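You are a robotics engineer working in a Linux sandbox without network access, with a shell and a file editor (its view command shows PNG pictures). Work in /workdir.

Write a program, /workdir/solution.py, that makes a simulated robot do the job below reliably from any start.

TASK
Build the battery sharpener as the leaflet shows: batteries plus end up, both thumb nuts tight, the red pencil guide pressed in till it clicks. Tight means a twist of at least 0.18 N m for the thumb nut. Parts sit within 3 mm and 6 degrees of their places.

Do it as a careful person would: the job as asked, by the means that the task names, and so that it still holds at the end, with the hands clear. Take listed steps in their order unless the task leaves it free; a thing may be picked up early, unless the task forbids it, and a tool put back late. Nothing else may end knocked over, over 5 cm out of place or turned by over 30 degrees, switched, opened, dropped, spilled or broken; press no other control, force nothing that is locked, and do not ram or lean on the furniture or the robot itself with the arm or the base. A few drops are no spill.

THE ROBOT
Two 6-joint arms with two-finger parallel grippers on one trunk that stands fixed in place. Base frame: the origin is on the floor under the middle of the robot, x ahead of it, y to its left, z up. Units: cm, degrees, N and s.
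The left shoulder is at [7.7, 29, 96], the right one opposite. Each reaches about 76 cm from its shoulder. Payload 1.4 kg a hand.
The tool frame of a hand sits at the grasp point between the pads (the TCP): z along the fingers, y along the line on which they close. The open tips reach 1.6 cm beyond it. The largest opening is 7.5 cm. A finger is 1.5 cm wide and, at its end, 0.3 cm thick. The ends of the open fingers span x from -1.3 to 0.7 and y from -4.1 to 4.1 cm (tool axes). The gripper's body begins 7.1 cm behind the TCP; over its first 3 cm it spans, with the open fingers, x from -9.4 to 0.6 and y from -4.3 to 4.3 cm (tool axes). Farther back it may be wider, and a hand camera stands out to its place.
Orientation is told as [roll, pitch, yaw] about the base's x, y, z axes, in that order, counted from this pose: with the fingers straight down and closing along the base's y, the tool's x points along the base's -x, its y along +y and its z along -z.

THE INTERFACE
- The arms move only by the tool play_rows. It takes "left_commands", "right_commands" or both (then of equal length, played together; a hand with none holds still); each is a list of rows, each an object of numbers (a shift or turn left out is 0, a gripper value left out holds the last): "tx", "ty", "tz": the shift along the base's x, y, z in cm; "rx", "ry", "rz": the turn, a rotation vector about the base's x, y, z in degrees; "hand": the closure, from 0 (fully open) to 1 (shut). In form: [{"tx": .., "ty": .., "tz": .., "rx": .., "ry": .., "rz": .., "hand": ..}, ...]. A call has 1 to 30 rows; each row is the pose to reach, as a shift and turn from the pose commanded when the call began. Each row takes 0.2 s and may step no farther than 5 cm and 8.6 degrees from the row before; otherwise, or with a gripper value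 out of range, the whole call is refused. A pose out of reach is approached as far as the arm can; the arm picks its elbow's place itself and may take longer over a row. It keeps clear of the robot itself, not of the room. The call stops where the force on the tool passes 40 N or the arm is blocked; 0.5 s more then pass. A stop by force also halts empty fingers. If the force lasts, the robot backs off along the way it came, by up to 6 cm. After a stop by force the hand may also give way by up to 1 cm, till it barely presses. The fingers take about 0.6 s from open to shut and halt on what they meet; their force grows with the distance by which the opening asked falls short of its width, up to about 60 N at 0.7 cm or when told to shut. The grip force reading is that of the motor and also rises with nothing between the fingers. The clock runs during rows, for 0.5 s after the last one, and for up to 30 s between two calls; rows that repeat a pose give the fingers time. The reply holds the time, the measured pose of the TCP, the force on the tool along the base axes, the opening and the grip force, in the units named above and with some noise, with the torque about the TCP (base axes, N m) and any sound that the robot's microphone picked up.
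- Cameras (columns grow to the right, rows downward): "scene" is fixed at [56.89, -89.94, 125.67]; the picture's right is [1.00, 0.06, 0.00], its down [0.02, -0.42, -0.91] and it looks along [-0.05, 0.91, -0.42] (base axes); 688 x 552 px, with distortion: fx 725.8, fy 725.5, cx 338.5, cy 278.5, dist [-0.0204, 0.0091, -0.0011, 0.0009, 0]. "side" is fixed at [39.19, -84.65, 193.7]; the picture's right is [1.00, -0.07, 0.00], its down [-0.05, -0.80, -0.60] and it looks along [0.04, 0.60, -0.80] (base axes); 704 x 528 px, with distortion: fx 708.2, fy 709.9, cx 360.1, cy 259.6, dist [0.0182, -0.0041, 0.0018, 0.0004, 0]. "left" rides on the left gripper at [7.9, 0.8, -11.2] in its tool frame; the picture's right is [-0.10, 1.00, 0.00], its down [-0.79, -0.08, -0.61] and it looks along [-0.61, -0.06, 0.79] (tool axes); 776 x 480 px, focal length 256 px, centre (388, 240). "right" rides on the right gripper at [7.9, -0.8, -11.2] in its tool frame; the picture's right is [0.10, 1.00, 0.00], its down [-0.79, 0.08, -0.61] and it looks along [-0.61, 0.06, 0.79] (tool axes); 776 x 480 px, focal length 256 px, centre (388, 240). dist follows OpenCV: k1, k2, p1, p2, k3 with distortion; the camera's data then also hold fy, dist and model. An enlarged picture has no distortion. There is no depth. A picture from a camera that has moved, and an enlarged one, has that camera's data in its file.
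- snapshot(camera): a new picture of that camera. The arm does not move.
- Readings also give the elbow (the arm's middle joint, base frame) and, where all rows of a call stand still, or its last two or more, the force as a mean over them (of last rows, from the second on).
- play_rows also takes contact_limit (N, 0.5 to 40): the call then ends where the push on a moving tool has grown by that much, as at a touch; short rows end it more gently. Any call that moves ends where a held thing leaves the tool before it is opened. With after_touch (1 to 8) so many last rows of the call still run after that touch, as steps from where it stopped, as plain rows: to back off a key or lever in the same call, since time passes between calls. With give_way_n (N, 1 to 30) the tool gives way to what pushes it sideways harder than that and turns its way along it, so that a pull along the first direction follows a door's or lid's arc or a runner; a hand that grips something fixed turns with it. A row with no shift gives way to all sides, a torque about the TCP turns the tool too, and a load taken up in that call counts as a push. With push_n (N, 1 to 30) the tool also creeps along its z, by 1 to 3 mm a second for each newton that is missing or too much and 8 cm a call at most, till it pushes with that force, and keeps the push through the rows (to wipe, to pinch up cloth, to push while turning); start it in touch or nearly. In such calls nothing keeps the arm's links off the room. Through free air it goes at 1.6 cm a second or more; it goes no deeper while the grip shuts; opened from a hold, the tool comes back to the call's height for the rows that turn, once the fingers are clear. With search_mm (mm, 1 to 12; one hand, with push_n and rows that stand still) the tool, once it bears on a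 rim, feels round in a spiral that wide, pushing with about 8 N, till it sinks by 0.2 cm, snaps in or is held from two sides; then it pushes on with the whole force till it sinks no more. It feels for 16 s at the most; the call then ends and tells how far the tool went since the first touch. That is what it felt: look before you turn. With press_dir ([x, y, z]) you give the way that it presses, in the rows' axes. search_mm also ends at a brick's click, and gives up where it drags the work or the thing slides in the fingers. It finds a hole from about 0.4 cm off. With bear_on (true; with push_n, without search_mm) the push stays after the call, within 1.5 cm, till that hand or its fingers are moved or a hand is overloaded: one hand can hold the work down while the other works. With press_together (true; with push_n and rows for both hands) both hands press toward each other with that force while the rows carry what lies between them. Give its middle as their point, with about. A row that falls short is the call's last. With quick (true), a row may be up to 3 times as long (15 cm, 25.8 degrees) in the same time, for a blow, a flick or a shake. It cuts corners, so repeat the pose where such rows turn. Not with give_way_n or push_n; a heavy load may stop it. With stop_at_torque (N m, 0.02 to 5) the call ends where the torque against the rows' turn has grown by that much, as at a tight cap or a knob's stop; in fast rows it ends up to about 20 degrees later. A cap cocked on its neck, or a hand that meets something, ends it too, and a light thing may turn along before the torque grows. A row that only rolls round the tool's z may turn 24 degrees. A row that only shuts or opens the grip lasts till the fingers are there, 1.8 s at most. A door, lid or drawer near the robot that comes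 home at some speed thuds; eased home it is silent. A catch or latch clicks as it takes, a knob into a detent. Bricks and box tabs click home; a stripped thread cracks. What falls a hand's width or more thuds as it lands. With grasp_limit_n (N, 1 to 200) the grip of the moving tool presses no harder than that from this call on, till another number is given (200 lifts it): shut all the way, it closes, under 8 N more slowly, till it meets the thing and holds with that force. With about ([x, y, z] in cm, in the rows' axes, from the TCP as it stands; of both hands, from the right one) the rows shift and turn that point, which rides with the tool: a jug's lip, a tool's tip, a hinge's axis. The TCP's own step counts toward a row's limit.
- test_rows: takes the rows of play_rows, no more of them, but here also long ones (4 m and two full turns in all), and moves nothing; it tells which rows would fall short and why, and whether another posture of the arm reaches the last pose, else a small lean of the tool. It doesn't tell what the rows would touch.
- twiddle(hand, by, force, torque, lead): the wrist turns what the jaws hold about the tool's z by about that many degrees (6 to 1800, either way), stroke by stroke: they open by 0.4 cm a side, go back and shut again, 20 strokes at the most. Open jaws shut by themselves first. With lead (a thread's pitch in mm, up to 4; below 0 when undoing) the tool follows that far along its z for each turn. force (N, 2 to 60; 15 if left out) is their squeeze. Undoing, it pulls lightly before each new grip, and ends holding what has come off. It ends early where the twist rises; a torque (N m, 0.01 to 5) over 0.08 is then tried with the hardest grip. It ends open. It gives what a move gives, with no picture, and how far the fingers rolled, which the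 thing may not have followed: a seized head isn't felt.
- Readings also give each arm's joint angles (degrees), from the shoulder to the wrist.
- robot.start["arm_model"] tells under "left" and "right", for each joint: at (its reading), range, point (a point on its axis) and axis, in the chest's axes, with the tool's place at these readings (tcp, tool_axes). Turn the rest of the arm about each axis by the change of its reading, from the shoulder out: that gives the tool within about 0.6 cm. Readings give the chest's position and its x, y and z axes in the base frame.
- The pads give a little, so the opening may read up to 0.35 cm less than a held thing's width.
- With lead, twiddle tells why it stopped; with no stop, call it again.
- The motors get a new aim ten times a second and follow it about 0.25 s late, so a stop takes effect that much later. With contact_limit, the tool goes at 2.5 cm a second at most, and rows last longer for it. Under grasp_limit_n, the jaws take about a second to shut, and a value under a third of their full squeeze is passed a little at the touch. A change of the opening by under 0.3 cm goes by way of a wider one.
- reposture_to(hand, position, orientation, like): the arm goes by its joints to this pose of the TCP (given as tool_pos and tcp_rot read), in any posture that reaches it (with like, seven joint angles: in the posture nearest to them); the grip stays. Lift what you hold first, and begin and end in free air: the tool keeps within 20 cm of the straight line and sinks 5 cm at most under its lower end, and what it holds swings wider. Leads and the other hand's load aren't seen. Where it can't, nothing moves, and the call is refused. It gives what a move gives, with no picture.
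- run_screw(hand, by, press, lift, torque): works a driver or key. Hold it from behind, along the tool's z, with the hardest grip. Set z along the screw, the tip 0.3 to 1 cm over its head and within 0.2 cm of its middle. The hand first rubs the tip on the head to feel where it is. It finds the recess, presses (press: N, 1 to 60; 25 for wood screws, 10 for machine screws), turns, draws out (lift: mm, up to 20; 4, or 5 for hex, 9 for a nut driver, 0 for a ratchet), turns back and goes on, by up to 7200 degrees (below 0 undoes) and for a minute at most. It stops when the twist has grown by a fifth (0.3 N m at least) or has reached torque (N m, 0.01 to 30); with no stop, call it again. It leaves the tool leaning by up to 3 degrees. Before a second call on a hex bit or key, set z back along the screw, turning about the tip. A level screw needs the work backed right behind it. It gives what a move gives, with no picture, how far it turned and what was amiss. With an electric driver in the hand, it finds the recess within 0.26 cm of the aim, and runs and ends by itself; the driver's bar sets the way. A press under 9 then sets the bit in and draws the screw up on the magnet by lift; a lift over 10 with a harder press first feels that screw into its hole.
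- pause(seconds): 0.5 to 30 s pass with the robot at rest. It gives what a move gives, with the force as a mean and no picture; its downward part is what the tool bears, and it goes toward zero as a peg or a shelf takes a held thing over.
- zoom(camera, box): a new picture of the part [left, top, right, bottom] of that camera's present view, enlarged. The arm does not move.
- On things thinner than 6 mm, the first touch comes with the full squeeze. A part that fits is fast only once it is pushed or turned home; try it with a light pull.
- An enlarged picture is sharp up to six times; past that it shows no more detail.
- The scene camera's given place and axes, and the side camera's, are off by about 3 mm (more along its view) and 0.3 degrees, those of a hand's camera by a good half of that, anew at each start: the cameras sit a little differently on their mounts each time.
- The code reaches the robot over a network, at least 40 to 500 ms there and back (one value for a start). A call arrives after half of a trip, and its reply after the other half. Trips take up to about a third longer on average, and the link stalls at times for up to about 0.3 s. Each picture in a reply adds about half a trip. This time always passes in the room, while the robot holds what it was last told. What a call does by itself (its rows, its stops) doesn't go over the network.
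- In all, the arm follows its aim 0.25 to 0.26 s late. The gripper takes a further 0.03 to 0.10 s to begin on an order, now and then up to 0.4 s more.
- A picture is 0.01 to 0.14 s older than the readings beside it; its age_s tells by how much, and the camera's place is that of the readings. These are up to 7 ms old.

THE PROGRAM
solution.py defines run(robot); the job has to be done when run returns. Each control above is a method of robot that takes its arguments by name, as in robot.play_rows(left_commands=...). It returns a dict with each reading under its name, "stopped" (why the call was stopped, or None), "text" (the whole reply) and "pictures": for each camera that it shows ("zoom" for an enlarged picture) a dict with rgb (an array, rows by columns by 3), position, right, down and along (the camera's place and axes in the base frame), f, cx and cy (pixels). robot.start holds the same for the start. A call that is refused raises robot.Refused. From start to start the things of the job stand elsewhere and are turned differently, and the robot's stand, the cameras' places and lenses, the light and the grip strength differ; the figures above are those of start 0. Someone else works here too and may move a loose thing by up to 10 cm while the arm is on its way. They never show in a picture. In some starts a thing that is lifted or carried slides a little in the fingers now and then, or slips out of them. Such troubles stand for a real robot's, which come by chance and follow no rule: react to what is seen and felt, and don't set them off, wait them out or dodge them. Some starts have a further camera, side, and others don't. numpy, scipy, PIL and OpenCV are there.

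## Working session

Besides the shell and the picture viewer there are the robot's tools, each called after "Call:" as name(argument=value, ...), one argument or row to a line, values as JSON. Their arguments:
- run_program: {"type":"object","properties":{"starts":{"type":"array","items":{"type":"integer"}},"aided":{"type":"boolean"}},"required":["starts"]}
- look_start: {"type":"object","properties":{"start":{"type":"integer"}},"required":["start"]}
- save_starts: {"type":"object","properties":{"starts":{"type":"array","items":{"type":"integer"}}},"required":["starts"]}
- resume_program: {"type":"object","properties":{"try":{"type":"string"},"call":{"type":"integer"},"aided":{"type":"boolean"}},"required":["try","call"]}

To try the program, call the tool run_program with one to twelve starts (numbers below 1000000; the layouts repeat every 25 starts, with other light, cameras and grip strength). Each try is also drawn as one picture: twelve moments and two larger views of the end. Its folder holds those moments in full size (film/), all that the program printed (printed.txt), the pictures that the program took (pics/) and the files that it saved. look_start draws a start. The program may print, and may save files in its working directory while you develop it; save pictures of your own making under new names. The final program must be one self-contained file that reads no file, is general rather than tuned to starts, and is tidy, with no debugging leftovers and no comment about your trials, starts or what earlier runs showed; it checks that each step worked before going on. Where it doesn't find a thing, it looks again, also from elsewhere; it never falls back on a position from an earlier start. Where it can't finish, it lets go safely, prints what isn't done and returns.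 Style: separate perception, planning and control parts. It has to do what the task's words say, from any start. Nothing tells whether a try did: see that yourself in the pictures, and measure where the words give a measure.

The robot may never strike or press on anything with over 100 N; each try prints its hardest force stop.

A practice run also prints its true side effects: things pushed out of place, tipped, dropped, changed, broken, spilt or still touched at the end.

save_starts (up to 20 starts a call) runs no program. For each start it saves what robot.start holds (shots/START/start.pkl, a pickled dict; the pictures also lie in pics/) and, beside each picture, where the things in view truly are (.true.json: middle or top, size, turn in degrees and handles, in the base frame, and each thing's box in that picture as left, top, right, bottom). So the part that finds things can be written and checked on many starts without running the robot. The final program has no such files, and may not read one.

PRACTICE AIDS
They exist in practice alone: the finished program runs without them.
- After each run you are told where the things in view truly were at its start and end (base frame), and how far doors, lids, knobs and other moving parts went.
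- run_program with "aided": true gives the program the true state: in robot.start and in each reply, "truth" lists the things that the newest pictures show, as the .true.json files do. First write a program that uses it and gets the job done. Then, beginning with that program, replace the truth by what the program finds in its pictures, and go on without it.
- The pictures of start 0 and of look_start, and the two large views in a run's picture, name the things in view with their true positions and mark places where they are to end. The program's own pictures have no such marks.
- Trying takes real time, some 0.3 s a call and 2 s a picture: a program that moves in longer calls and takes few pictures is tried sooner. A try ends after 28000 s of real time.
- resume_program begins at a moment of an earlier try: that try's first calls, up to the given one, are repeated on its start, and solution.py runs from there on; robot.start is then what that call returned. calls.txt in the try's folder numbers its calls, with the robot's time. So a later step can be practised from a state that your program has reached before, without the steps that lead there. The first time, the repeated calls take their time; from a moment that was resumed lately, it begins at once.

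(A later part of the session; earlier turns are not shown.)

```bash
cd /workdir; ls; wc -l src/*.py dev/*; cat solution.py; cat dev/full.py; cat dev/kit.py
```

```text
dev
log.txt
pics
runs
shots
solution.py
src
start0
    104 src/a_geometry.py
    231 src/b_models.py
    277 src/c_vision.py
    224 src/d_detect.py
     94 src/e_chain.py
    231 src/e_survey.py
    415 src/f_plan.py
    298 src/g_hand.py
    497 src/h_job.py
      0 dev/__pycache__
     41 dev/basic.py
      3 dev/brief.sh
     76 dev/bundle.py
     40 dev/colours.py
     55 dev/dims.py
      8 dev/errors.pkl
     30 dev/exp1.py
     28 dev/exp2.py
     31 dev/exp3.py
      8 dev/full.py
     40 dev/hand0.py
     33 dev/harness.py
     38 dev/kin.py
     47 dev/kit.py
     24 dev/layouts.py
     14 dev/mont.py
      3 dev/part.sh
      3 dev/steps.sh
     45 dev/sv.py
     12 dev/util.py
    167 dev/vis.py
   3117 total
import sys;sys.path.insert(0,'/workdir/dev')
from full import *
"""The whole program with logging."""
from kit import *
import kit,traceback,h_job
def run(robot):
    LOG[0]=open('log.txt','a')
    try: h_job.run(Counting(robot))
    except Exception: log(traceback.format_exc());print('ERROR',traceback.format_exc()[-300:])
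    log('##### end cpu',time.process_time(),'rss',__import__('resource').getrusage(0).ru_maxrss//1000)
"""Development helpers: logging, overlays, world seeded from the truth."""
import os
os.environ.setdefault('OMP_NUM_THREADS','1');os.environ.setdefault('OPENBLAS_NUM_THREADS','1')
import sys;sys.path[:0]=['/workdir/src','/workdir/dev']
import builtins,pickle,time,json,glob,ctypes
try:
    _c=ctypes.CDLL('libc.so.6');_c.mallopt(-1,1<<25);_c.mallopt(-3,1<<25)
except Exception: pass
import numpy as np
from PIL import Image
np.set_printoptions(precision=2,suppress=True,linewidth=250)
T0=time.time();LOG=[None];COUNT=[0];CALLS=[0]
def log(*a):
    builtins.print('[%4d c%d]'%(time.time()-T0,CALLS[0]),*[('%.2f'%x if isinstance(x,(float,np.floating)) else x) for x in a],file=LOG[0] or sys.stdout,flush=True)
def trace(h,goal,n,opt):
    e=goal.twist_to(h.pose)
    snd=h.heard and 'HEARD '+h.heard
    log('   .',h.side[0],n,'to',goal.p,'err',e[:3],'%.1fdeg'%np.degrees(np.linalg.norm(e[3:])),'F',h.force.round(0),'T',h.torque,'w',h.opening,opt or '',h.stopped or '',snd or '')
def show(tag,view,bodies,others=()):
    from c_vision import outline
    im=(255*(view.rgb/255)**.7).astype(np.uint8)
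    for b in bodies:
        l=outline(view,[b],[o for o in [*bodies,*others] if o is not b],b.pose.p,5)
        for u,v in np.rint(l.pixels).astype(int): im[v,u]=(255,255,0)
    COUNT[0]+=1;os.makedirs('ov',exist_ok=True)
    Image.fromarray(im[::-1,::-1] if im.shape[1]==776 else im).save('ov/%03d_%s.jpg'%(COUNT[0],tag.replace(' ','_')),quality=90)
    return COUNT[0]
builtins.log=log;builtins.trace=trace;builtins.show=show
class Counting:
    def __init__(s,robot): s._r=robot;s.start=robot.start;s.Refused=robot.Refused;s.last=robot.start
    def __getattr__(s,k):
        f=getattr(s._r,k)
        def g(**kw):
            r=f(**kw);CALLS[0]+=1;s.last=r;return r
        return g
KIND={'sharpener base':'base','sharpener hood':'hood'}
def truth_of(st):
    T={}
    for f in glob.glob('/workdir/shots/%d/pics/*.true.json'%st):
        for t in json.load(open(f))['things']: T[t['name'],tuple(t['centre'])]=t
    return list(T.values())
def bodies_of(truth):
    from b_models import Body,upright
    return [Body(KIND.get(t['name'],t['name']),upright([*t['centre'][:2],t['foot_top_z'][0]],t['yaw'])) for t in truth]
class Fake:
    Refused=Exception
    def __init__(s,st): s.start=pickle.load(open('/workdir/shots/%d/start.pkl'%st,'rb'))wc: dev/__pycache__: Is a directory
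```

```bash
cd /workdir; cat src/h_job.py
```

```text
from g_hand import *
# ======================================================================================
# Control: taking parts up and fitting them
# ======================================================================================

STANDING = (1.0, 1.0, 0.4, 0.008, 0.008, 0.1)  # how far a thing on the table may seem off its known pose
GRIPPED = (0.25, 0.12, 0.25, 0.012, 0.06, 0.02)  # and a held one, in the tool's axes
SEATED = (0.06, 0.06, 0.15, 0.012, 0.012, 0.01)  # and a fitted one, on the base
FITTED = (0.1, 0.1, 0.3, 0.03, 0.03, 0.03)  # and one that has just been let go there
FIRST_SEEN = (0.5, 0.5, 0.4, 0.02, 0.02, 0.03)  # and the base, to a hand that has just come
ANCHORED = (0.3, 0.3, 0.3, 0.004, 0.004, 0.02)  # and to one that has seen it from there before
GOOD_SIGHT = 0.42
SEATED_WITHIN = 0.45
# Twists on a nut (N m); those that are read include about 0.05 of joint friction.
SNUG, TIGHT_READ, TIGHT_STOP = 0.13, 0.28, 0.26
THREAD_DEGREES = 3600
TRIES = 5


def alignment(part, target, turned):
    """The move that brings a part onto the target; a round part keeps its own turn."""
    if turned:
        return target @ part.inverse()
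    return Pose().moved(np.r_[target.p - part.p, np.cross(part.R[:, 2], target.R[:, 2])], part.p)


class Builder:
    def __init__(self, robot):
        self.robot, self.world = robot, World()
        self.hands = [Hand(robot, side, self.world) for side in ("left", "right")]
        self.scout = Scout(robot, self.world, self.hands)
        self.anchor = None

    def make_way_for(self, hand):
        for other in self.hands:
            if other is not hand:
                other.park()

    # ---- looking closely

    def check_standing(self, hand, thing, radius):
        """The pose in which the hand's camera sees a thing that stands on the table."""
        view = hand.look(np.vstack([thing.corners + shift for shift in radius * np.r_[np.eye(3)[:2], -np.eye(3)[:2]]]))
        seen = sight([view], [thing], self.world.bodies([thing]), STANDING, radius)
        log("standing", thing.kind, "q", seen.quality, seen.count, "shift", seen.pose.p - thing.pose.p, "lean", seen.pose.lean, show("stand " + thing.kind, view, [thing.at(seen.pose)], self.world.bodies([thing])))  # dev
        if seen.quality < GOOD_SIGHT:
            raise Setback(f"the {thing.kind} isn't where it was", thing)
        self.world.stand(thing, seen.pose)
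        return seen.pose

    def check_held(self, hand, thing, view, radius=0.0):
        """Measures how the thing lies in the hand."""
        body = hand.held.at(hand.pose @ hand.held.pose)
        others = self.world.bodies(self.world.group(thing))
        seen = sight([view], [body], others, information_of(GRIPPED, hand.pose.R), radius)
        held = hand.pose.inverse() @ seen.pose
        log("held", thing.kind, "q", seen.quality, seen.count, "change", hand.held.pose.twist_to(held) * [1, 1, 1, 57, 57, 57], "pinch", held((*GRIPS[thing.kind].axes[0], 1.5)), show("held " + thing.kind, view, [body.at(seen.pose)], others))  # dev
        if seen.quality < GOOD_SIGHT - 0.1:
            raise Setback(f"the {thing.kind} isn't in the hand")
        hand.held = body.at(held)
        return seen.pose

    def held_corners(self, hand):
        return hand.pose(hand.held.corners)

    # ---- taking up and setting down

    def pick(self, plan, thing):
        hand, kind = plan.hand, thing.kind
        grasp = thing.pose @ plan.grasp
        self.make_way_for(hand)
        hand.open(open_width(kind))
        over = grasp.lifted(approach_height(kind))
        hand.travel(plan_vantage(self.world, hand, thing, over))
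        was, pose = thing.pose, self.check_standing(hand, thing, 1.2)
        grasp = alignment(was, pose, kind in TURNED_PARTS) @ grasp
        hand.travel(grasp.lifted(approach_height(kind)))
        hand.reach(grasp, contact_limit=GENTLE)
        if unseen_share(self.world, hand, grasp, thing) < 0.4:
            was, pose = pose, self.check_standing(hand, thing, 0.3)
            grasp = alignment(was, pose, kind in TURNED_PARTS) @ grasp
            hand.move(hand.aimed.shifted(grasp.p - hand.pose.p), rest=1, contact_limit=GENTLE)
        self.close_on(hand, thing, pose)
        hand.move(grasp.lifted(lift_height(kind)), step=0.5, rest=1)
        if unseen_share(self.world, hand, grasp, thing) < 0.4:
            self.check_held(hand, thing, hand.look(self.held_corners(hand)), 0.5)

    def close_on(self, hand, thing, pose):
        """Grips a thing that is at this pose between the fingers."""
        hand.shut(GRIPS[thing.kind].force)
        if abs(hand.opening + 0.15 - 2 * GRIPS[thing.kind].radius) > 0.4:
            self.let_go(hand, thing, approach_height(thing.kind))
            raise Setback(f"the grip on the {thing.kind} missed", thing)
        hand.held = Body(thing.kind, hand.pose.inverse() @ pose)

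    def carried_to(self, hand, plan, height):
        """The tool's pose with the held thing upright, this high over the plan's goal."""
        tool = (plan.goal @ plan.grasp).lifted(height)
        return alignment(tool @ hand.held.pose, plan.goal.lifted(height), hand.held.kind in TURNED_PARTS) @ tool

    def let_go(self, hand, thing, rise):
        hand.open(open_width(thing.kind, 0.5))
        hand.move(hand.aimed.lifted(rise), step=0.8)

    def lower_and_let_go(self, hand, thing, depth):
        hand.move(hand.aimed.lifted(-depth - max(0, hand.aimed.p[2] - hand.pose.p[2])), step=0.25, rest=1, contact_limit=GENTLE)
        self.world.stand(thing, hand.pose @ hand.held.pose)
        self.let_go(hand, thing, approach_height(thing.kind))

    def set_down(self, plan, thing):
        hand, height = plan.hand, lift_height(thing.kind)
        hand.travel(self.carried_to(hand, plan, height), thing)
        part = self.check_held(hand, thing, hand.look(self.held_corners(hand)), 0.5)
        hand.move(alignment(part, plan.goal.lifted(height - 0.8), thing.kind in TURNED_PARTS) @ hand.aimed)
        self.lower_and_let_go(hand, thing, height - 0.6)
        self.check_standing(hand, thing, 0.8)

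    def put_back(self, plan, thing):
        """Empties the hand after a setback: the thing goes back to where it stood, else to a free spot."""
        world, hand = self.world, plan.hand
        spots = free_spots(world, thing, [thing.pose.yaw], lambda spot: np.linalg.norm(spot.p - thing.pose.p))
        for spot in itertools.chain([thing.pose], itertools.islice(spots, 3)):
            if hand.held is None:
                return
            part = hand.pose @ hand.held.pose
            if hand.opening < GRIPS[thing.kind].radius:
                world.lose(thing, part)
                return self.let_go(hand, thing, 2)
            with contextlib.suppress(Setback):
                if thing.kind in STEP_OF and np.abs(world.base.pose.inverse()(part.p)[:2] / (10, 5)).max() < 1:
                    rise = world.table + max(s.seat[2] + s.gates[0] for s in STEPS if s.kind == thing.kind) + 1 - part.p[2]
                    hand.sink(hand.aimed, -max(rise, 0), 24, contact_limit=GENTLE)
                self.set_down(plan._replace(goal=spot), thing)
        if hand.held:
            self.lower_and_let_go(hand, thing, (hand.pose @ hand.held.pose).p[2] - world.table)

    def carry(self, plan, thing, deliver):
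        """Takes a thing up and has it delivered; the hand is empty afterwards, whatever happens."""
        try:
            self.pick(plan, thing)
            deliver(plan, thing)
        except Setback as setback:
            log("SETBACK", setback)  # dev
            plan.hand.bad_poses.append(plan.hand.pose)
            setback.suspect = setback.suspect or thing
            self.put_back(plan, thing)
            raise

    # ---- fitting

    def check_seat(self, hand, thing, step):
        """Where the held thing and its seat are, as one picture of each shows them."""
        world = self.world
        base, held = world.base, hand.held.at(hand.pose @ hand.held.pose)
        world.put(base, self.anchor or base.pose)
        frame = world.frame
        wide = hand.look(np.vstack([frame[0].corners, held.corners]))
        close = hand.look(np.vstack([held.corners, base.pose(np.add(step.seat, UP * (step.gates[0] - 1.5)))]))
        part = self.check_held(hand, thing, close, 0.5)
        others = [*world.bodies([*frame, thing]), held.at(part)]
        seen = sight([wide, close], frame, others, ANCHORED if self.anchor else FIRST_SEEN, 0.8)
        log("frame q", seen.quality, seen.count, "shift", frame[0].pose.twist_to(seen.pose) * [1, 1, 1, 57, 57, 57], show("seat", wide, [b.at(seen.pose @ frame[0].pose.inverse() @ b.pose) for b in frame], others))  # dev
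        if seen.quality < GOOD_SIGHT - 0.1:
            raise Setback("the base isn't where it was", base)
        world.put(base, seen.pose @ frame[0].pose.inverse() @ base.pose)
        seat = base.pose @ Pose(step.seat)
        for mate in world.fitted_as(step.mate):
            rest = [*world.bodies([mate, thing]), held.at(part)]
            guide = sight([close, wide], [mate], rest, SEATED) if mate not in frame[:1] else seen
            if guide.quality > GOOD_SIGHT:
                entry = seat(UP * step.gates[0])
                shift = (guide.pose @ (base.pose @ Pose(STEP_OF[mate.kind].seat, base.pose.R.T @ mate.pose.R)).inverse())(entry) - entry
                seat = seat.shifted(shift * (1, 1, 0))
                log("mate q", guide.quality, guide.count, "shift", shift, show("mate", close, [mate.at(guide.pose)], rest))  # dev
        off = seat.inverse() @ part  # dev
        log("OFF", off.p, "lean", off.lean, "yaw", off.yaw)  # dev
        return part, seat

    def line_up(self, hand, thing, step, height):
        """Brings the held thing over its seat; tells how high over it the thing then is."""
        turned = thing.kind in TURNED_PARTS
        probes = np.array([(x - step.seat[0], y, thing.height - 1.6) for x, y in RODS] if turned else [(0, 0, 0)])
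        for gain in (1.0, 0.7, 0.5, 0.5, 0.0):
            part, seat = self.check_seat(hand, thing, step)
            off = seat.inverse() @ part
            miss = np.linalg.norm((off(probes) - probes)[:, :2], axis=1).max()
            if not gain or (miss < 0.1 and abs(off.p[2] - height) < 0.25 and off.lean < 1.0):
                return off.p[2]
            better = alignment(part, seat @ Pose(UP * height), turned) @ hand.aimed
            hand.settle(hand.aimed.moved(hand.aimed.twist_to(better) * (gain if miss < 0.3 else 1.0)))

    def feel_round(self, hand, thing):
        """Dabs the held thing down at spots and turns round the present one; tells whether it sank in."""
        pivot, level = (hand.pose @ hand.held.pose)((*GRIPS[thing.kind].axes[0], 0)), hand.pose.p[2]
        start = hand.aimed.lifted(hand.pressing)
        turning = 0.5 if thing.kind in TURNED_PARTS else plan_rocking(self.world, hand, thing, pivot, 15)
        for dab in range(1, 13):
            twist = np.r_[0.08 * np.sqrt(dab - 1) * direction(137.5 * dab) - 0.3 * UP, UP * np.radians(turning) * np.sin(dab)]
            spot, free = start.moved(twist, pivot), hand.aimed.lifted(start.p[2] + 0.35 - hand.aimed.p[2])
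            hand.sink(spot, 0.3, 16, (0.17, 0.45)[dab % 2], 2.0, pivot, [free, *hand.line(free, spot.lifted(0.6), 1.0), spot.lifted(0.3)],
                      contact_limit=GENTLE)
            if hand.pose.p[2] < level - 0.25:
                log("DAB", dab)  # dev
                return True
        return False

    def height_over_seat(self, hand, thing, step):
        part, seat = self.check_seat(hand, thing, step)
        return (seat.inverse() @ part).p[2]

    def work_down(self, hand, thing, step, height, target, pace):
        """Lowers the held thing from this height over its seat to the target, feeling round where it bears on something.

        Tells how high the thing then is.
        """
        for _ in range(4):
            if height < target + 0.3:
                break
            depth = height - target + 0.1 - hand.pressing
            hand.sink(hand.aimed, depth, int(np.clip(6 + depth / pace, 10, 30)), contact_limit=GENTLE)
            height = self.height_over_seat(hand, thing, step)
            if height > target + 0.3 and (hand.stopped or hand.pressing > 0.15):
                log("STUCK", 1, height)  # dev
                sank = self.feel_round(hand, thing)
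                height = self.height_over_seat(hand, thing, step)
                if not sank:
                    break
        return height

    def pass_gates(self, plan, thing, step):
        """Lines the held thing up and takes it down to where it is let go; tells how far short of that it stays."""
        hand = plan.hand
        self.anchor = None
        height = self.line_up(hand, thing, step, step.gates[0] + 0.4)
        self.anchor = self.world.base.pose
        for gate in step.gates:
            if height > gate + 1.2:
                height = self.work_down(hand, thing, step, height, gate + 0.5, 0.3)
                if thing.kind == "hood" and height < gate + 0.8:
                    height = self.line_up(hand, thing, step, gate + 0.4)
            target = max(gate - 0.7, plan.drop)
            height = self.work_down(hand, thing, step, height, target, 0.08)
            if height > target + 0.3:
                return height - plan.drop
        return self.work_down(hand, thing, step, height, plan.drop, 0.25) - plan.drop

    def hood_offsets(self, hand, hood):
        """How far the hood's two holes are seen from where they are when it lies flush on the base."""
        base, seat = self.world.base, Pose(STEP_OF["hood"].seat)
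        view, others = hand.look(np.vstack([hood.corners, base.corners])), self.world.bodies([hood, base])
        top = hood.at(sight([view], [hood], others, FIRST_SEEN, 0.5).pose)
        under = sight([view], [base.at(top.pose @ seat.inverse())], [top, *others], (0.2, 0.2, 0.3, 0.01, 0.01, 0.02)).pose
        self.world.put(base, under)
        holes = [(*rod, 9.3) for rod in RODS]
        log("BED", np.linalg.norm(top.pose(holes) - (under @ seat)(holes), axis=1), show("bed", view, [top, base.at(under)]))  # dev
        return top.pose(holes) - (under @ seat)(holes)

    def bed_down(self, hand, hood):
        """Works the hood past the shoulders of the rods, on which it may have come to rest."""
        for sway in (0.25, 0.45, 0.6, 0.35):
            hand.move(hand.aimed.lifted(hand.pressing))
            hand.open(open_width(hood.kind, 0.5))
            offsets = self.hood_offsets(hand, hood)
            if np.linalg.norm(offsets, axis=1).max() < 0.11:
                return
            hand.shut(GRIPS[hood.kind].force)
            raised = hand.aimed.shifted(0.4 * UP - offsets.mean(0) * (1, 1, 0))
            hand.sink(raised, 1.0, 30, sway, 1.0, hood.pose((*GRIPS[hood.kind].axes[0], 0)), [raised] * 2)

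    def lead_in(self, plan, thing, step):
        hand = plan.hand
        for _ in range(3):
            short = self.pass_gates(plan, thing, step)
            if short < (0.6 if thing.kind == "hood" else 0.3):
                return
            log("STUCK", 9, short)  # dev
            self.draw_up(hand, step.gates[0] + 0.7 - plan.drop - short + hand.pressing)
        raise Setback(f"the {thing.kind} doesn't go in")

    def draw_up(self, hand, rise):
        hand.sink(hand.aimed, -rise, int(np.clip(4 * rise, 8, 30)), contact_limit=GENTLE)
        hand.settle(hand.aimed)

    def release(self, plan, thing, step):
        """Lets go of a thing on its seat."""
        hand, world = plan.hand, self.world
        part, seat = hand.pose @ hand.held.pose, world.base.pose @ Pose(step.seat)
        thing.pose = seat if thing.kind in TURNED_PARTS else alignment(part, seat, False) @ part
        world.fitted.append(thing)
        if thing.kind == "hood":
            self.bed_down(hand, thing)
        if thing.kind in ("thumb nut", "pencil guide"):
            thing.pose = thing.pose.lifted(plan.drop)
        if thing.kind == "thumb nut":
            hand.swing(thing.pose.p, -np.clip(wrap(yaw_and_tilt(hand.aimed)[0] - plan_strokes(world, hand, thing)[2]), 0, 60))
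        self.let_go(hand, thing, max(approach_height(thing.kind), step.gates[0] + 1 - plan.drop - GRIPS[thing.kind].floor))

    def check_fitted(self, hand, thing):
        """How far over its place on the base a thing is seen, once it has been let go."""
        world = self.world
        frame = [body for body in world.frame if body is not thing] or [world.base]
        for attempt in range(2):
            wide, close = hand.look(np.vstack([frame[0].corners, thing.corners])), hand.look(thing.corners)
            under = sight([wide], frame, world.bodies(frame), FIRST_SEEN, 0.8)
            if under.quality > GOOD_SIGHT:
                world.put(world.base, under.pose @ frame[0].pose.inverse() @ world.base.pose)
            seen = max((sight([close], [thing.at(thing.pose.lifted(rise))], world.bodies([thing]), FITTED, 0.3)
                        for rise in (0, 0.7, 1.5)), key=lambda one: one.quality)
            log("AFTER", thing.kind, under.quality, seen.quality, seen.count, seen.pose.p - thing.pose.p, show("after", close, [thing.at(seen.pose)], world.bodies([thing])))  # dev
            rise = seen.pose.p[2] - thing.pose.p[2]
            if seen.quality > GOOD_SIGHT and (rise < SEATED_WITHIN or attempt):
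                return rise
            if not attempt:
                hand.travel(plan_vantage(world, hand, thing, hand.aimed.lifted(2)))
        raise Setback(f"the {thing.kind} isn't seen in its place", thing)

    def insert(self, plan, thing):
        hand, world = plan.hand, self.world
        step, origin = STEPS[len(world.fitted)], thing.pose
        hand.travel(self.carried_to(hand, plan, step.gates[0] + 1.5), thing)
        hand.settle((self.carried_to(hand, plan, step.gates[0] + 0.9) @ hand.pose.inverse()) @ hand.aimed)
        for tries_left in (2, 1, 0):
            self.lead_in(plan, thing, step)
            held, grip = hand.held, hand.pose
            self.release(plan, thing, step)
            rise = self.check_fitted(hand, thing)
            if rise < SEATED_WITHIN or thing.kind in ("hood", "thumb nut", "pencil guide"):
                return world.stand(world.base, world.base.pose)
            if tries_left:
                part = thing.pose.lifted(rise)
                grasp = alignment(grip @ held.pose, part, thing.kind in TURNED_PARTS) @ grip
                hand.open(open_width(thing.kind, 0.5))
                hand.travel(grasp.lifted(approach_height(thing.kind)))
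                hand.reach(grasp, contact_limit=GENTLE)
                self.close_on(hand, thing, part)
                world.fitted.pop().pose = origin
                self.draw_up(hand, step.gates[0] + 0.7 - rise)
        raise Setback(f"the {thing.kind} doesn't stay on its seat", thing)

    def centre_on(self, hand, thing, grasp):
        """Looks at a fitted round thing, and brings the tool to this pose relative to it."""
        view = hand.look(thing.corners)
        seen = sight([view], [thing], self.world.bodies([thing]), (0.3, 0.3, 0.3, 0.01, 0.01, 0.1), 0.6)
        log("centre", seen.quality, seen.pose.p - thing.pose.p, show("centre", view, [thing.at(seen.pose)]))  # dev
        if seen.quality < GOOD_SIGHT:
            raise Setback(f"the {thing.kind} isn't where it was", thing)
        thing.pose = upright(seen.pose.p, seen.pose.yaw)
        hand.move((upright(seen.pose.p) @ grasp @ hand.pose.inverse()) @ hand.aimed, step=0.4, rest=1, contact_limit=GENTLE)

    def take_nut(self, hand, nut):
        """Brings the open hand over a nut on its rod; tells the grasp at which a stroke begins and the stroke's degrees."""
        tilt, first, last = plan_strokes(self.world, hand, nut)
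        log("strokes", tilt, first, last)  # dev
        if first - last < 30:
            raise Setback("no room to turn the nut")
        grasp = grasp_on(nut.kind, (0, 0), first, tilt)
        hand.open(open_width(nut.kind))
        hand.travel((upright(nut.pose.p) @ grasp).lifted(2.5))
        self.centre_on(hand, nut, grasp.lifted(1.0))
        return grasp, first - last

    def twist_nut(self, hand, nut, degrees):
        """Turns the gripped nut slowly while bearing down, so that the base stays; tells whether it took the full twist."""
        hand.move(hand.aimed.lifted(-1.2), step=0.3, rest=1)
        angles = np.cumsum([0.7] * 8 + [2.5] * 22)
        arc = [hand.aimed.moved(np.radians([0, 0, 0, 0, 0, -angle]), nut.pose.p) for angle in angles[angles < degrees]]
        hand.play(arc, stop_at_torque=TIGHT_STOP)
        tight, twist = "torque" in (hand.stopped or "") or hand.torque[2] > TIGHT_READ, hand.torque[2]
        log("TWIST", tight, twist, hand.stopped)  # dev
        hand.move(hand.pose)
        return tight, twist

    def screw_down(self, hand, nut, snug=False):
        """Runs a nut down its thread stroke by stroke, and tightens it; tells how many strokes that took."""
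        grasp, stroke = self.take_nut(hand, nut)
        tries = 6
        for count in range(1, int(THREAD_DEGREES / stroke) + tries):
            self.centre_on(hand, nut, grasp)
            hand.shut(60 if snug else GRIPS[nut.kind].force)
            if snug:
                tight, twist = self.twist_nut(hand, nut, stroke)
                if tight:
                    self.let_go(hand, nut, 3)
                    return count
                snug, tries = twist > SNUG, tries - 1
            else:
                snug = not hand.swing(nut.pose.p, -stroke, sink=0.04, stop_at_torque=0.15) or hand.torque[2] > SNUG
            hand.open(open_width(nut.kind))
            hand.swing(nut.pose.p, wrap(yaw_and_tilt(grasp)[0] - yaw_and_tilt(hand.aimed)[0]))
            if tries <= 0 and snug:
                break
        raise Setback("the nut doesn't get tight")

    def tighten(self, nut, snug=False):
        hand = nut_hand(self.world, self.hands, nut)
        self.make_way_for(hand)
        return self.screw_down(hand, nut, snug)

    def go_over_nuts(self):
        """Tries the nuts in turn till both are tight at once: either may have drawn the hood down from under the other."""
        strokes = []
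        for nut in 3 * self.world.fitted_as("thumb nut"):
            strokes.append(self.tighten(nut, snug=True))
            if strokes[-2:] == [1, 1]:
                return
        raise Setback("the nuts don't stay tight")

    def press_home(self):
        """Presses on the pencil guide with the shut fingertips till it clicks, and then firmly."""
        world, guide = self.world, self.world.fitted[-1]
        hand, tips = plan_press(world, self.hands, guide)
        self.make_way_for(hand)
        hand.open(0.0)
        hand.travel((upright(guide.pose.p) @ tips).lifted(2.5))
        for most in (3.0, 3.6):
            self.centre_on(hand, guide, tips.lifted(1.0))
            self.centre_on(hand, guide, tips.lifted(0.3))
            hand.hang, clicks = hand.pose.p[2] - hand.aimed.p[2], hand.clicks
            while hand.move(hand.aimed.lifted(-0.5), step=0.2, rest=2) and hand.pressing < (1.4 if hand.clicks > clicks else most):
                if hand.pose.p[2] < guide.pose.p[2]:
                    break
            hand.move(hand.pose.lifted(2.5))
            guide.pose = world.base.pose @ Pose(STEPS[-1].seat)
            log("CLICK", hand.clicks - clicks)  # dev
            if self.check_fitted(hand, guide) < (SEATED_WITHIN if hand.clicks > clicks else 0.12):
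                return
        raise Setback("the pencil guide doesn't click in", guide)

    # ---- the whole job

    def fit_next(self):
        world = self.world
        step = STEPS[len(world.fitted)]
        if not world.loose(step.kind):
            raise Setback(f"the {step.kind} can't be found")
        move = None if world.fitted_as("cutter head") else plan_base_move(world, self.hands, 3)
        if move:
            log("== base to", move.goal.p, move.goal.yaw, move.hand.side, move.cost, yaw_and_tilt(world.base.pose @ move.grasp))  # dev
            self.carry(move, world.base, self.set_down)
        thing = world.loose(step.kind)[0]
        for _ in range(4):
            plan, direct = plan_fitting(world, self.hands, thing, step)
            if plan.grasp is None:
                break
            log("==", step.kind, "direct" if direct else plan.goal.p, plan.hand.side, plan.cost, np.round(yaw_and_tilt(thing.pose @ plan.grasp)), np.round(yaw_and_tilt(plan.goal @ plan.grasp)), plan.drop)  # dev
            self.carry(plan, thing, self.insert if direct else self.set_down)
            if direct:
                return
        raise Setback(f"no hand can bring the {step.kind} to its place", thing)

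    def tasks(self):
        """The job's tasks in their order: what each is, its action, and how many parts are to be on the base before it."""
        yield "find the parts", self.scout.survey, 0
        for count, step in enumerate(STEPS):
            yield f"fit the {step.kind}", self.fit_next, count
            if step.kind == "thumb nut":
                yield "tighten that thumb nut", lambda: self.tighten(self.world.fitted[-1]), count + 1
            if step is STEP_OF["thumb nut"]:
                yield "try both thumb nuts", self.go_over_nuts, count + 1
        yield "press the pencil guide in", self.press_home, len(STEPS)

    def withdraw(self):
        """Takes both hands away from the work."""
        for hand in sorted(self.hands, key=lambda hand: hand.pose.p[2]):
            with contextlib.suppress(Setback):
                if hand.pose.p[2] < self.world.table + 20:
                    hand.move(hand.pose.lifted(2.5), contact_limit=GENTLE)
                hand.park()
                hand.open(MOST_OPEN)

    def build(self):
        """Works through the tasks, looking round anew after each setback; tells what is left undone, and why."""
        tasks, at, setbacks = list(self.tasks()), 0, Counter()
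        while at < len(tasks):
            try:
                log("########", tasks[at][0])  # dev
                tasks[at][1]()
                at += 1
            except Setback as setback:
                log("SETBACK!", setback)  # dev
                setbacks[at] += 1
                self.withdraw()
                if setbacks[at] >= TRIES:
                    return [name for name, _, _ in tasks[at:]], setback
                if at:
                    with contextlib.suppress(Setback):
                        self.scout.look_again(setback.suspect)
                    while tasks[at][2] > len(self.world.fitted):
                        at -= 1
                    at += tasks[at][1] == self.fit_next and tasks[at][2] < len(self.world.fitted)
        self.withdraw()
        return [], None


def run(robot):
    undone, reason = Builder(robot).build()
    print(f"Stopped, as {reason}. Not done: {'; '.join(undone)}." if undone else "The sharpener is built.")
```

```bash
cd /workdir; cat src/g_hand.py
```

```text
from f_plan import *
# ======================================================================================
# Control: one hand with its camera
# ======================================================================================

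GENTLE = 20  # N; joint friction alone reads up to about 15


class Setback(Exception):
    """A move didn't work out; the suspect, if any, may not be where it was thought to be."""

    def __init__(self, reason, suspect=None):
        super().__init__(reason)
        self.suspect = suspect


class Hand:
    """Poses given to and told by a hand are true ones; read and aim are in the robot's own reckoning."""

    def __init__(self, robot, side, world):
        self.robot, self.side, self.world, self.chain = robot, side, world, Chain(robot.start, side)
        self.clicks, self.bad_poses = 0, []
        self.note(robot.start)
        self.aim, self.closure, self.held, self.hang = self.read, 0.0, None, 0.0
        self.lens = robot.start["pictures"][side]
        self.mount = self.told_mount = self.read.inverse() @ camera_pose(self.lens)

    def note(self, reply):
        side = self.side
        turned = Rotation.from_euler("xyz", reply[f"{side}_tcp_rot"], degrees=True).as_matrix()
        self.read = Pose(reply[f"{side}_tool_pos"], turned @ FINGERS_DOWN)
        self.force = np.array(reply.get(f"{side}_mean force", reply[f"{side}_ft_force"]))
        self.torque, self.opening = np.array(reply[f"{side}_torque"]), reply[f"{side}_grip_width"]
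        self.stopped, self.heard = reply.get("stopped"), str(reply.get("heard") or "")
        self.clicks += "snap" in self.heard or "click" in self.heard

    @property
    def pose(self):
        return self.chain.true_pose(self.read)

    @property
    def aimed(self):
        return self.chain.true_pose(self.aim)

    @property
    def pressing(self):
        """How far the hand is kept above where it would hang free; a cm is some 10 N."""
        return max(0.0, self.pose.p[2] - self.aimed.p[2] - self.hang)

    def play(self, poses, closures=None, **options):
        """Goes through the poses, a row for each; tells whether it got to the end."""
        readings = [self.chain.reading_for(pose) for pose in poses]
        closures = [self.closure] * len(poses) if closures is None else closures
        for first in range(0, len(readings), 30):
            rows = []
            for reading, closure in zip(readings[first:first + 30], closures[first:]):
                twist = self.aim.twist_to(reading)
                rows.append(dict(zip(("tx", "ty", "tz", "rx", "ry", "rz", "hand"),
                                     map(float, (*twist[:3], *np.degrees(twist[3:]), closure)))))
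            try:
                self.note(self.robot.play_rows(**{f"{self.side}_commands": rows}, **options))
            except self.robot.Refused as refusal:
                raise Setback(f"a move was refused ({refusal})") from refusal
            self.closure = rows[-1]["hand"]
            self.aim = self.aim_after([self.aim, *readings[first:first + 30]])
            trace(self, poses[first + len(rows) - 1], len(rows), options)  # dev
            if self.held and self.opening < GRIPS[self.held.kind].radius:
                raise Setback(f"the {self.held.kind} slipped out of the hand")
            if self.stopped:
                return False
        return True

    def aim_after(self, readings):
        """The pose that stays commanded after a call that was to pass through these readings."""
        if not self.stopped:
            return readings[-1]
        if "line" not in self.stopped:
            return self.read
        passed = [a.moved(a.twist_to(b) * share) for a, b in zip(readings, readings[1:]) for share in np.linspace(0, 1, 9)]
        return min(passed, key=lambda pose: np.linalg.norm(pose.twist_to(self.read) * (1, 1, 1, 5, 5, 5)))

    def line(self, start, goal, step):
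        twist = start.twist_to(goal)
        count = 1 + int(max(np.linalg.norm(twist[:3]) / step, np.degrees(np.linalg.norm(twist[3:])) / min(6, 4 * step)))
        return [start.moved(twist * (i + 1) / count) for i in range(count)]

    def move(self, goal, step=1.5, rest=0, **options):
        return self.play(self.line(self.aimed, goal, step) + [goal] * rest, **options)

    def settle(self, goal):
        """Comes to the goal in a dwindling spiral, which leaves friction and play evenly spread."""
        spiral = [goal.shifted(radius * direction(120 * i)) for i, radius in enumerate(np.linspace(0.35, 0.04, 9))]
        self.play(self.line(self.aimed, spiral[0], 1.0) + spiral[1:] + [goal] * 2)
        self.hang = self.pose.p[2] - self.aimed.p[2]

    def swing(self, pivot, degrees, sink=0.0, step=7.0, **options):
        """Turns the tool about the upright line through the pivot."""
        twist = np.r_[0, 0, -sink, 0, 0, np.radians(degrees)]
        arc = [self.aimed.moved(twist * share, pivot) for share in np.linspace(0, 1, 2 + int(abs(degrees) / step))[1:]]
        return self.play(arc + arc[-1:] * 2, **options)

    def reach(self, goal, **options):
        """Moves slowly to the goal, and makes up for the way that it falls short."""
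        if self.move(goal, step=0.5, rest=1, **options) and np.linalg.norm(goal.p - self.pose.p) > 0.12:
            self.move(self.aimed.shifted(0.8 * (goal.p - self.pose.p)), rest=1, **options)

    def sink(self, start, depth, rows, sway=0.17, rock=0.0, pivot=None, lead=(), **options):
        """Goes down from start, swaying in ever new directions and rocking by so many degrees about the pivot."""
        poses = list(lead)
        for row in range(1, rows + 1):
            fade = min(1, (rows - row) / 3)
            shift = sway * fade * np.sin(1.2 * row) * direction(23 * row) - UP * depth * min(1, row / (rows - 3))
            poses.append(start.moved(np.r_[shift, UP * np.radians(rock) * fade * np.sin(0.7 * row)], pivot))
        return self.play(poses, **options)

    def follow(self, route):
        poses = []
        for first, last in zip(route, route[1:]):
            gap = stance_gap(first, last)
            if gap > 0.01:
                count = 1 + int(max(gap / 2.2, (abs(last - first)[[0, 3, 4, 5]]).sum() / 7))
                poses += [pose_of(self.chain, stance) for stance in np.linspace(first, last, count + 1)[1:]]
                poses.append(poses[-1])
        return self.play(poses)

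    def travel(self, goal, thing=None):
        """Goes to the goal clear of everything, with the thing that it holds."""
        room = Room.of(self.world, self.world.group(thing) if thing else ())
        route = plan_route(self.chain, room, Load.of(self.opening, self.held), self.aimed, goal)
        if route is None:
            self.bad_poses.append(goal)
            raise Setback("there is no clear way")
        if not self.follow(route):
            raise Setback(f"the arm stopped on its way ({self.stopped})")
        if not thing and np.linalg.norm(self.aim.twist_to(self.read) * (1, 1, 1, 20, 20, 20)) > 0.5:
            self.aim = self.read
            self.move(goal)

    def park(self):
        """Goes high up to its own side; where it finds no clear way, it first rises straight."""
        goal = tool_pose((29, 1.3 * self.chain.foot[1], self.world.table + 31), -0.5 * self.chain.foot[1], 20)
        for tries_left in range(4, -1, -1):
            try:
                return self.travel(goal) if np.linalg.norm(self.pose.p - goal.p) > 2 else None
            except Setback:
                if not tries_left:
                    raise
                self.move(self.pose.shifted(3 * UP - 0.5 * direction(heading(self.pose.p - self.chain.foot))), contact_limit=GENTLE)

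    def open(self, width):
        self.held = None
        return self.play([self.aimed] * 2, [1 - width / MOST_OPEN] * 2)

    def shut(self, force):
        return self.play([self.aimed] * 3, [1.0] * 3, grasp_limit_n=force)

    def view_from(self, tool):
        """The camera's geometry with the tool at this pose."""
        return View.of(self.lens, tool @ self.mount)

    def screens(self):
        return [piece.at(self.pose, 0.08) for piece in finger_pieces(self.opening) + PALM[:2]]

    def look(self, points=None):
        """A picture, enlarged round the points if any are given."""
        if points is None:
            picture = self.robot.snapshot(camera=self.side)["pictures"][self.side]
        else:
            box = zoom_box(self.view_from(self.pose), points)
            picture = self.robot.zoom(camera=self.side, box=box)["pictures"]["zoom"]
        self.read = camera_pose(picture) @ self.told_mount.inverse()
        return View.of(picture, self.pose @ self.mount, self.screens())

    def find_mount(self):
        """Measures how the camera sits on the gripper, if the fingers are plain to see."""
        view = self.look(self.pose(list(itertools.product((-2.5, 1), (-5, 5), (-1, 2.2)))))
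        mount, quality = fit_mount(View(view.rgb, view.focal, view.centre, self.told_mount), self.opening)
        log("mount", self.side, quality, self.told_mount.twist_to(mount) * [1, 1, 1, 57, 57, 57])  # dev
        if quality > 0.7:
            self.mount = mount


def zoom_box(view, points):
    """The part of a view, of its own proportions, that holds the points."""
    pixels = np.clip(view.project(points)[0], 0, view.size)
    low, high = pixels.min(0), pixels.max(0)
    size = view.size * np.clip(1.08 * ((high - low) / view.size).max(), 1 / 6, 1)
    corner = np.clip((low + high - size) / 2, 0, view.size - size)
    return [int(value) for value in (*corner, *(corner + size))]


class Scout:
    """Looks the table over with all cameras."""

    HIGH, LOW = (31, 35), (9, 18)  # the hand's heights over the table: above everything, and as at work

    def __init__(self, robot, world, hands):
        self.robot, self.world, self.hands = robot, world, hands
        self.cameras = {name: None for name in ("scene", "side") if name in robot.start["pictures"]}

    def bulk(self, without=None):
        return [piece for hand in self.hands if hand is not without for piece in hand.chain.bulk(hand.read, hand.opening)]

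    def fixed_shots(self):
        return [Shot(View.of(self.robot.snapshot(camera=name)["pictures"][name], pose, self.bulk()))
                for name, pose in self.cameras.items()]

    def hand_shot(self, hand):
        view = hand.look()
        view.screens += self.bulk(hand)
        return Shot(view, hand)

    def tour(self, shots, hand, marks, count, heights):
        """Yields shots of the marks from new places, and parks the hand."""
        taken = [hand.chain.true_pose(shot.read) for shot in shots if shot.hand is hand]
        for tool in plan_views(self.world, hand, marks, count, heights, taken):
            try:
                hand.travel(tool)
            except Setback:
                continue
            hand.settle(tool)
            if hand.mount is hand.told_mount:
                hand.find_mount()
            yield self.hand_shot(hand)
        hand.park()

    def table_marks(self, middle, radius):
        points = cells_at(self.world.table + 1)[::8, ::8].reshape(-1, 3)
        near = points[np.linalg.norm((points - middle)[:, :2], axis=1) < radius]
        on_top = beyond(self.world.table_edges, near) < 2
        return near[on_top] if on_top.any() else near

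    def take_in(self, shots, shot):
        shots.append(shot)
        shot.find_bearings(self.world)
        adjust(self.world, shots, [hand.chain for hand in self.hands])
        shot.measure(self.world, 0.5)
        adjust(self.world, shots, [hand.chain for hand in self.hands])
        log("shot", shot.hand.side, len(shot.sightings), shot.told.twist_to(shot.view.pose) * [1, 1, 1, 57, 57, 57], show("shot", shot.view, [b for b in self.world.things if b.shape.edges]))  # dev

    def take_stock(self, shots):
        """Finds the table and all things on it anew."""
        world, views = self.world, [shot.view for shot in shots]
        world.table_edges, world.things = find_table(views, world.table), []
        world.find_missing(views)
        for radius in (1.5, 0.6):
            for shot in shots:
                shot.measure(world, radius)
            adjust(world, shots, [hand.chain for hand in self.hands])
        log("stock", world.missing, SCORES[-18:], show("stock", shots[0].view, [b for b in self.world.things if b.shape.edges]))  # dev

    def survey(self):
        """Finds the things, and measures on them how the hands differ from their readings."""
        world = self.world
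        for hand in self.hands:
            hand.park()
            hand.find_mount()
        shots = self.fixed_shots()
        self.take_stock(shots)
        for hand in self.hands:
            self.take_in(shots, self.hand_shot(hand))
        for _ in range(3):
            middle = np.median([thing.pose.p for thing in world.things] or [(50, 0, 0)], axis=0)
            for hand in self.hands:
                for shot in self.tour(shots, hand, self.table_marks(middle, 42), 2, self.HIGH):
                    self.take_in(shots, shot)
            self.take_stock(shots)
            if not world.missing:
                break
        if {"base", "hood", "leaflet"} & set(world.missing):
            raise Setback(f"can't find the {', '.join(world.missing)}")
        for hand in self.hands:
            marks = np.array([thing.pose(UP * (thing.height + 0.1)) for thing in world.things if thing.kind in GRIPS])
            for shot in self.tour(shots, hand, marks, 5, self.LOW):
                self.take_in(shots, shot)
        self.cameras = {name: shot.view.pose for name, shot in zip(self.cameras, shots)}
        log("WORLD", world.table, [(t.kind, *map(float, t.pose.p[:2].round(1)), round(t.pose.yaw)) for t in world.things])  # dev

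    def look_again(self, suspect=None):
        """Makes sure of where everything stands, above all the suspect; what isn't found is sought from further places."""
        world = self.world
        for hand in sorted(self.hands, key=lambda hand: hand.pose.p[2]):
            hand.park()
        shots, lost = self.fixed_shots() + [self.hand_shot(hand) for hand in self.hands], [suspect] if suspect else []
        for radius in (13, 25, 45):
            middle, radius = (lost[0].pose.p, radius) if lost else (world.base.pose.p, 45)
            hands = sorted(self.hands, key=lambda hand: np.linalg.norm(hand.chain.foot - middle))[:1 if radius < 20 else 2]
            for hand in hands if lost or world.missing else []:
                shots += self.tour(shots, hand, self.table_marks(middle, radius), 2, self.HIGH)
            world.find_missing([shot.view for shot in shots])
            lost = world.find_moved([shot.view for shot in shots], suspect)
            if not lost and not world.missing:
                break
        for radius in (1.5, 0.6):
            for shot in shots:
                shot.measure(world, radius)
            adjust(world, shots, [])
        log("AGAIN", [t.kind for t in lost], world.missing, [show("again", shot.view, [b for b in self.world.things if b.shape.edges]) for shot in shots])  # dev
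```

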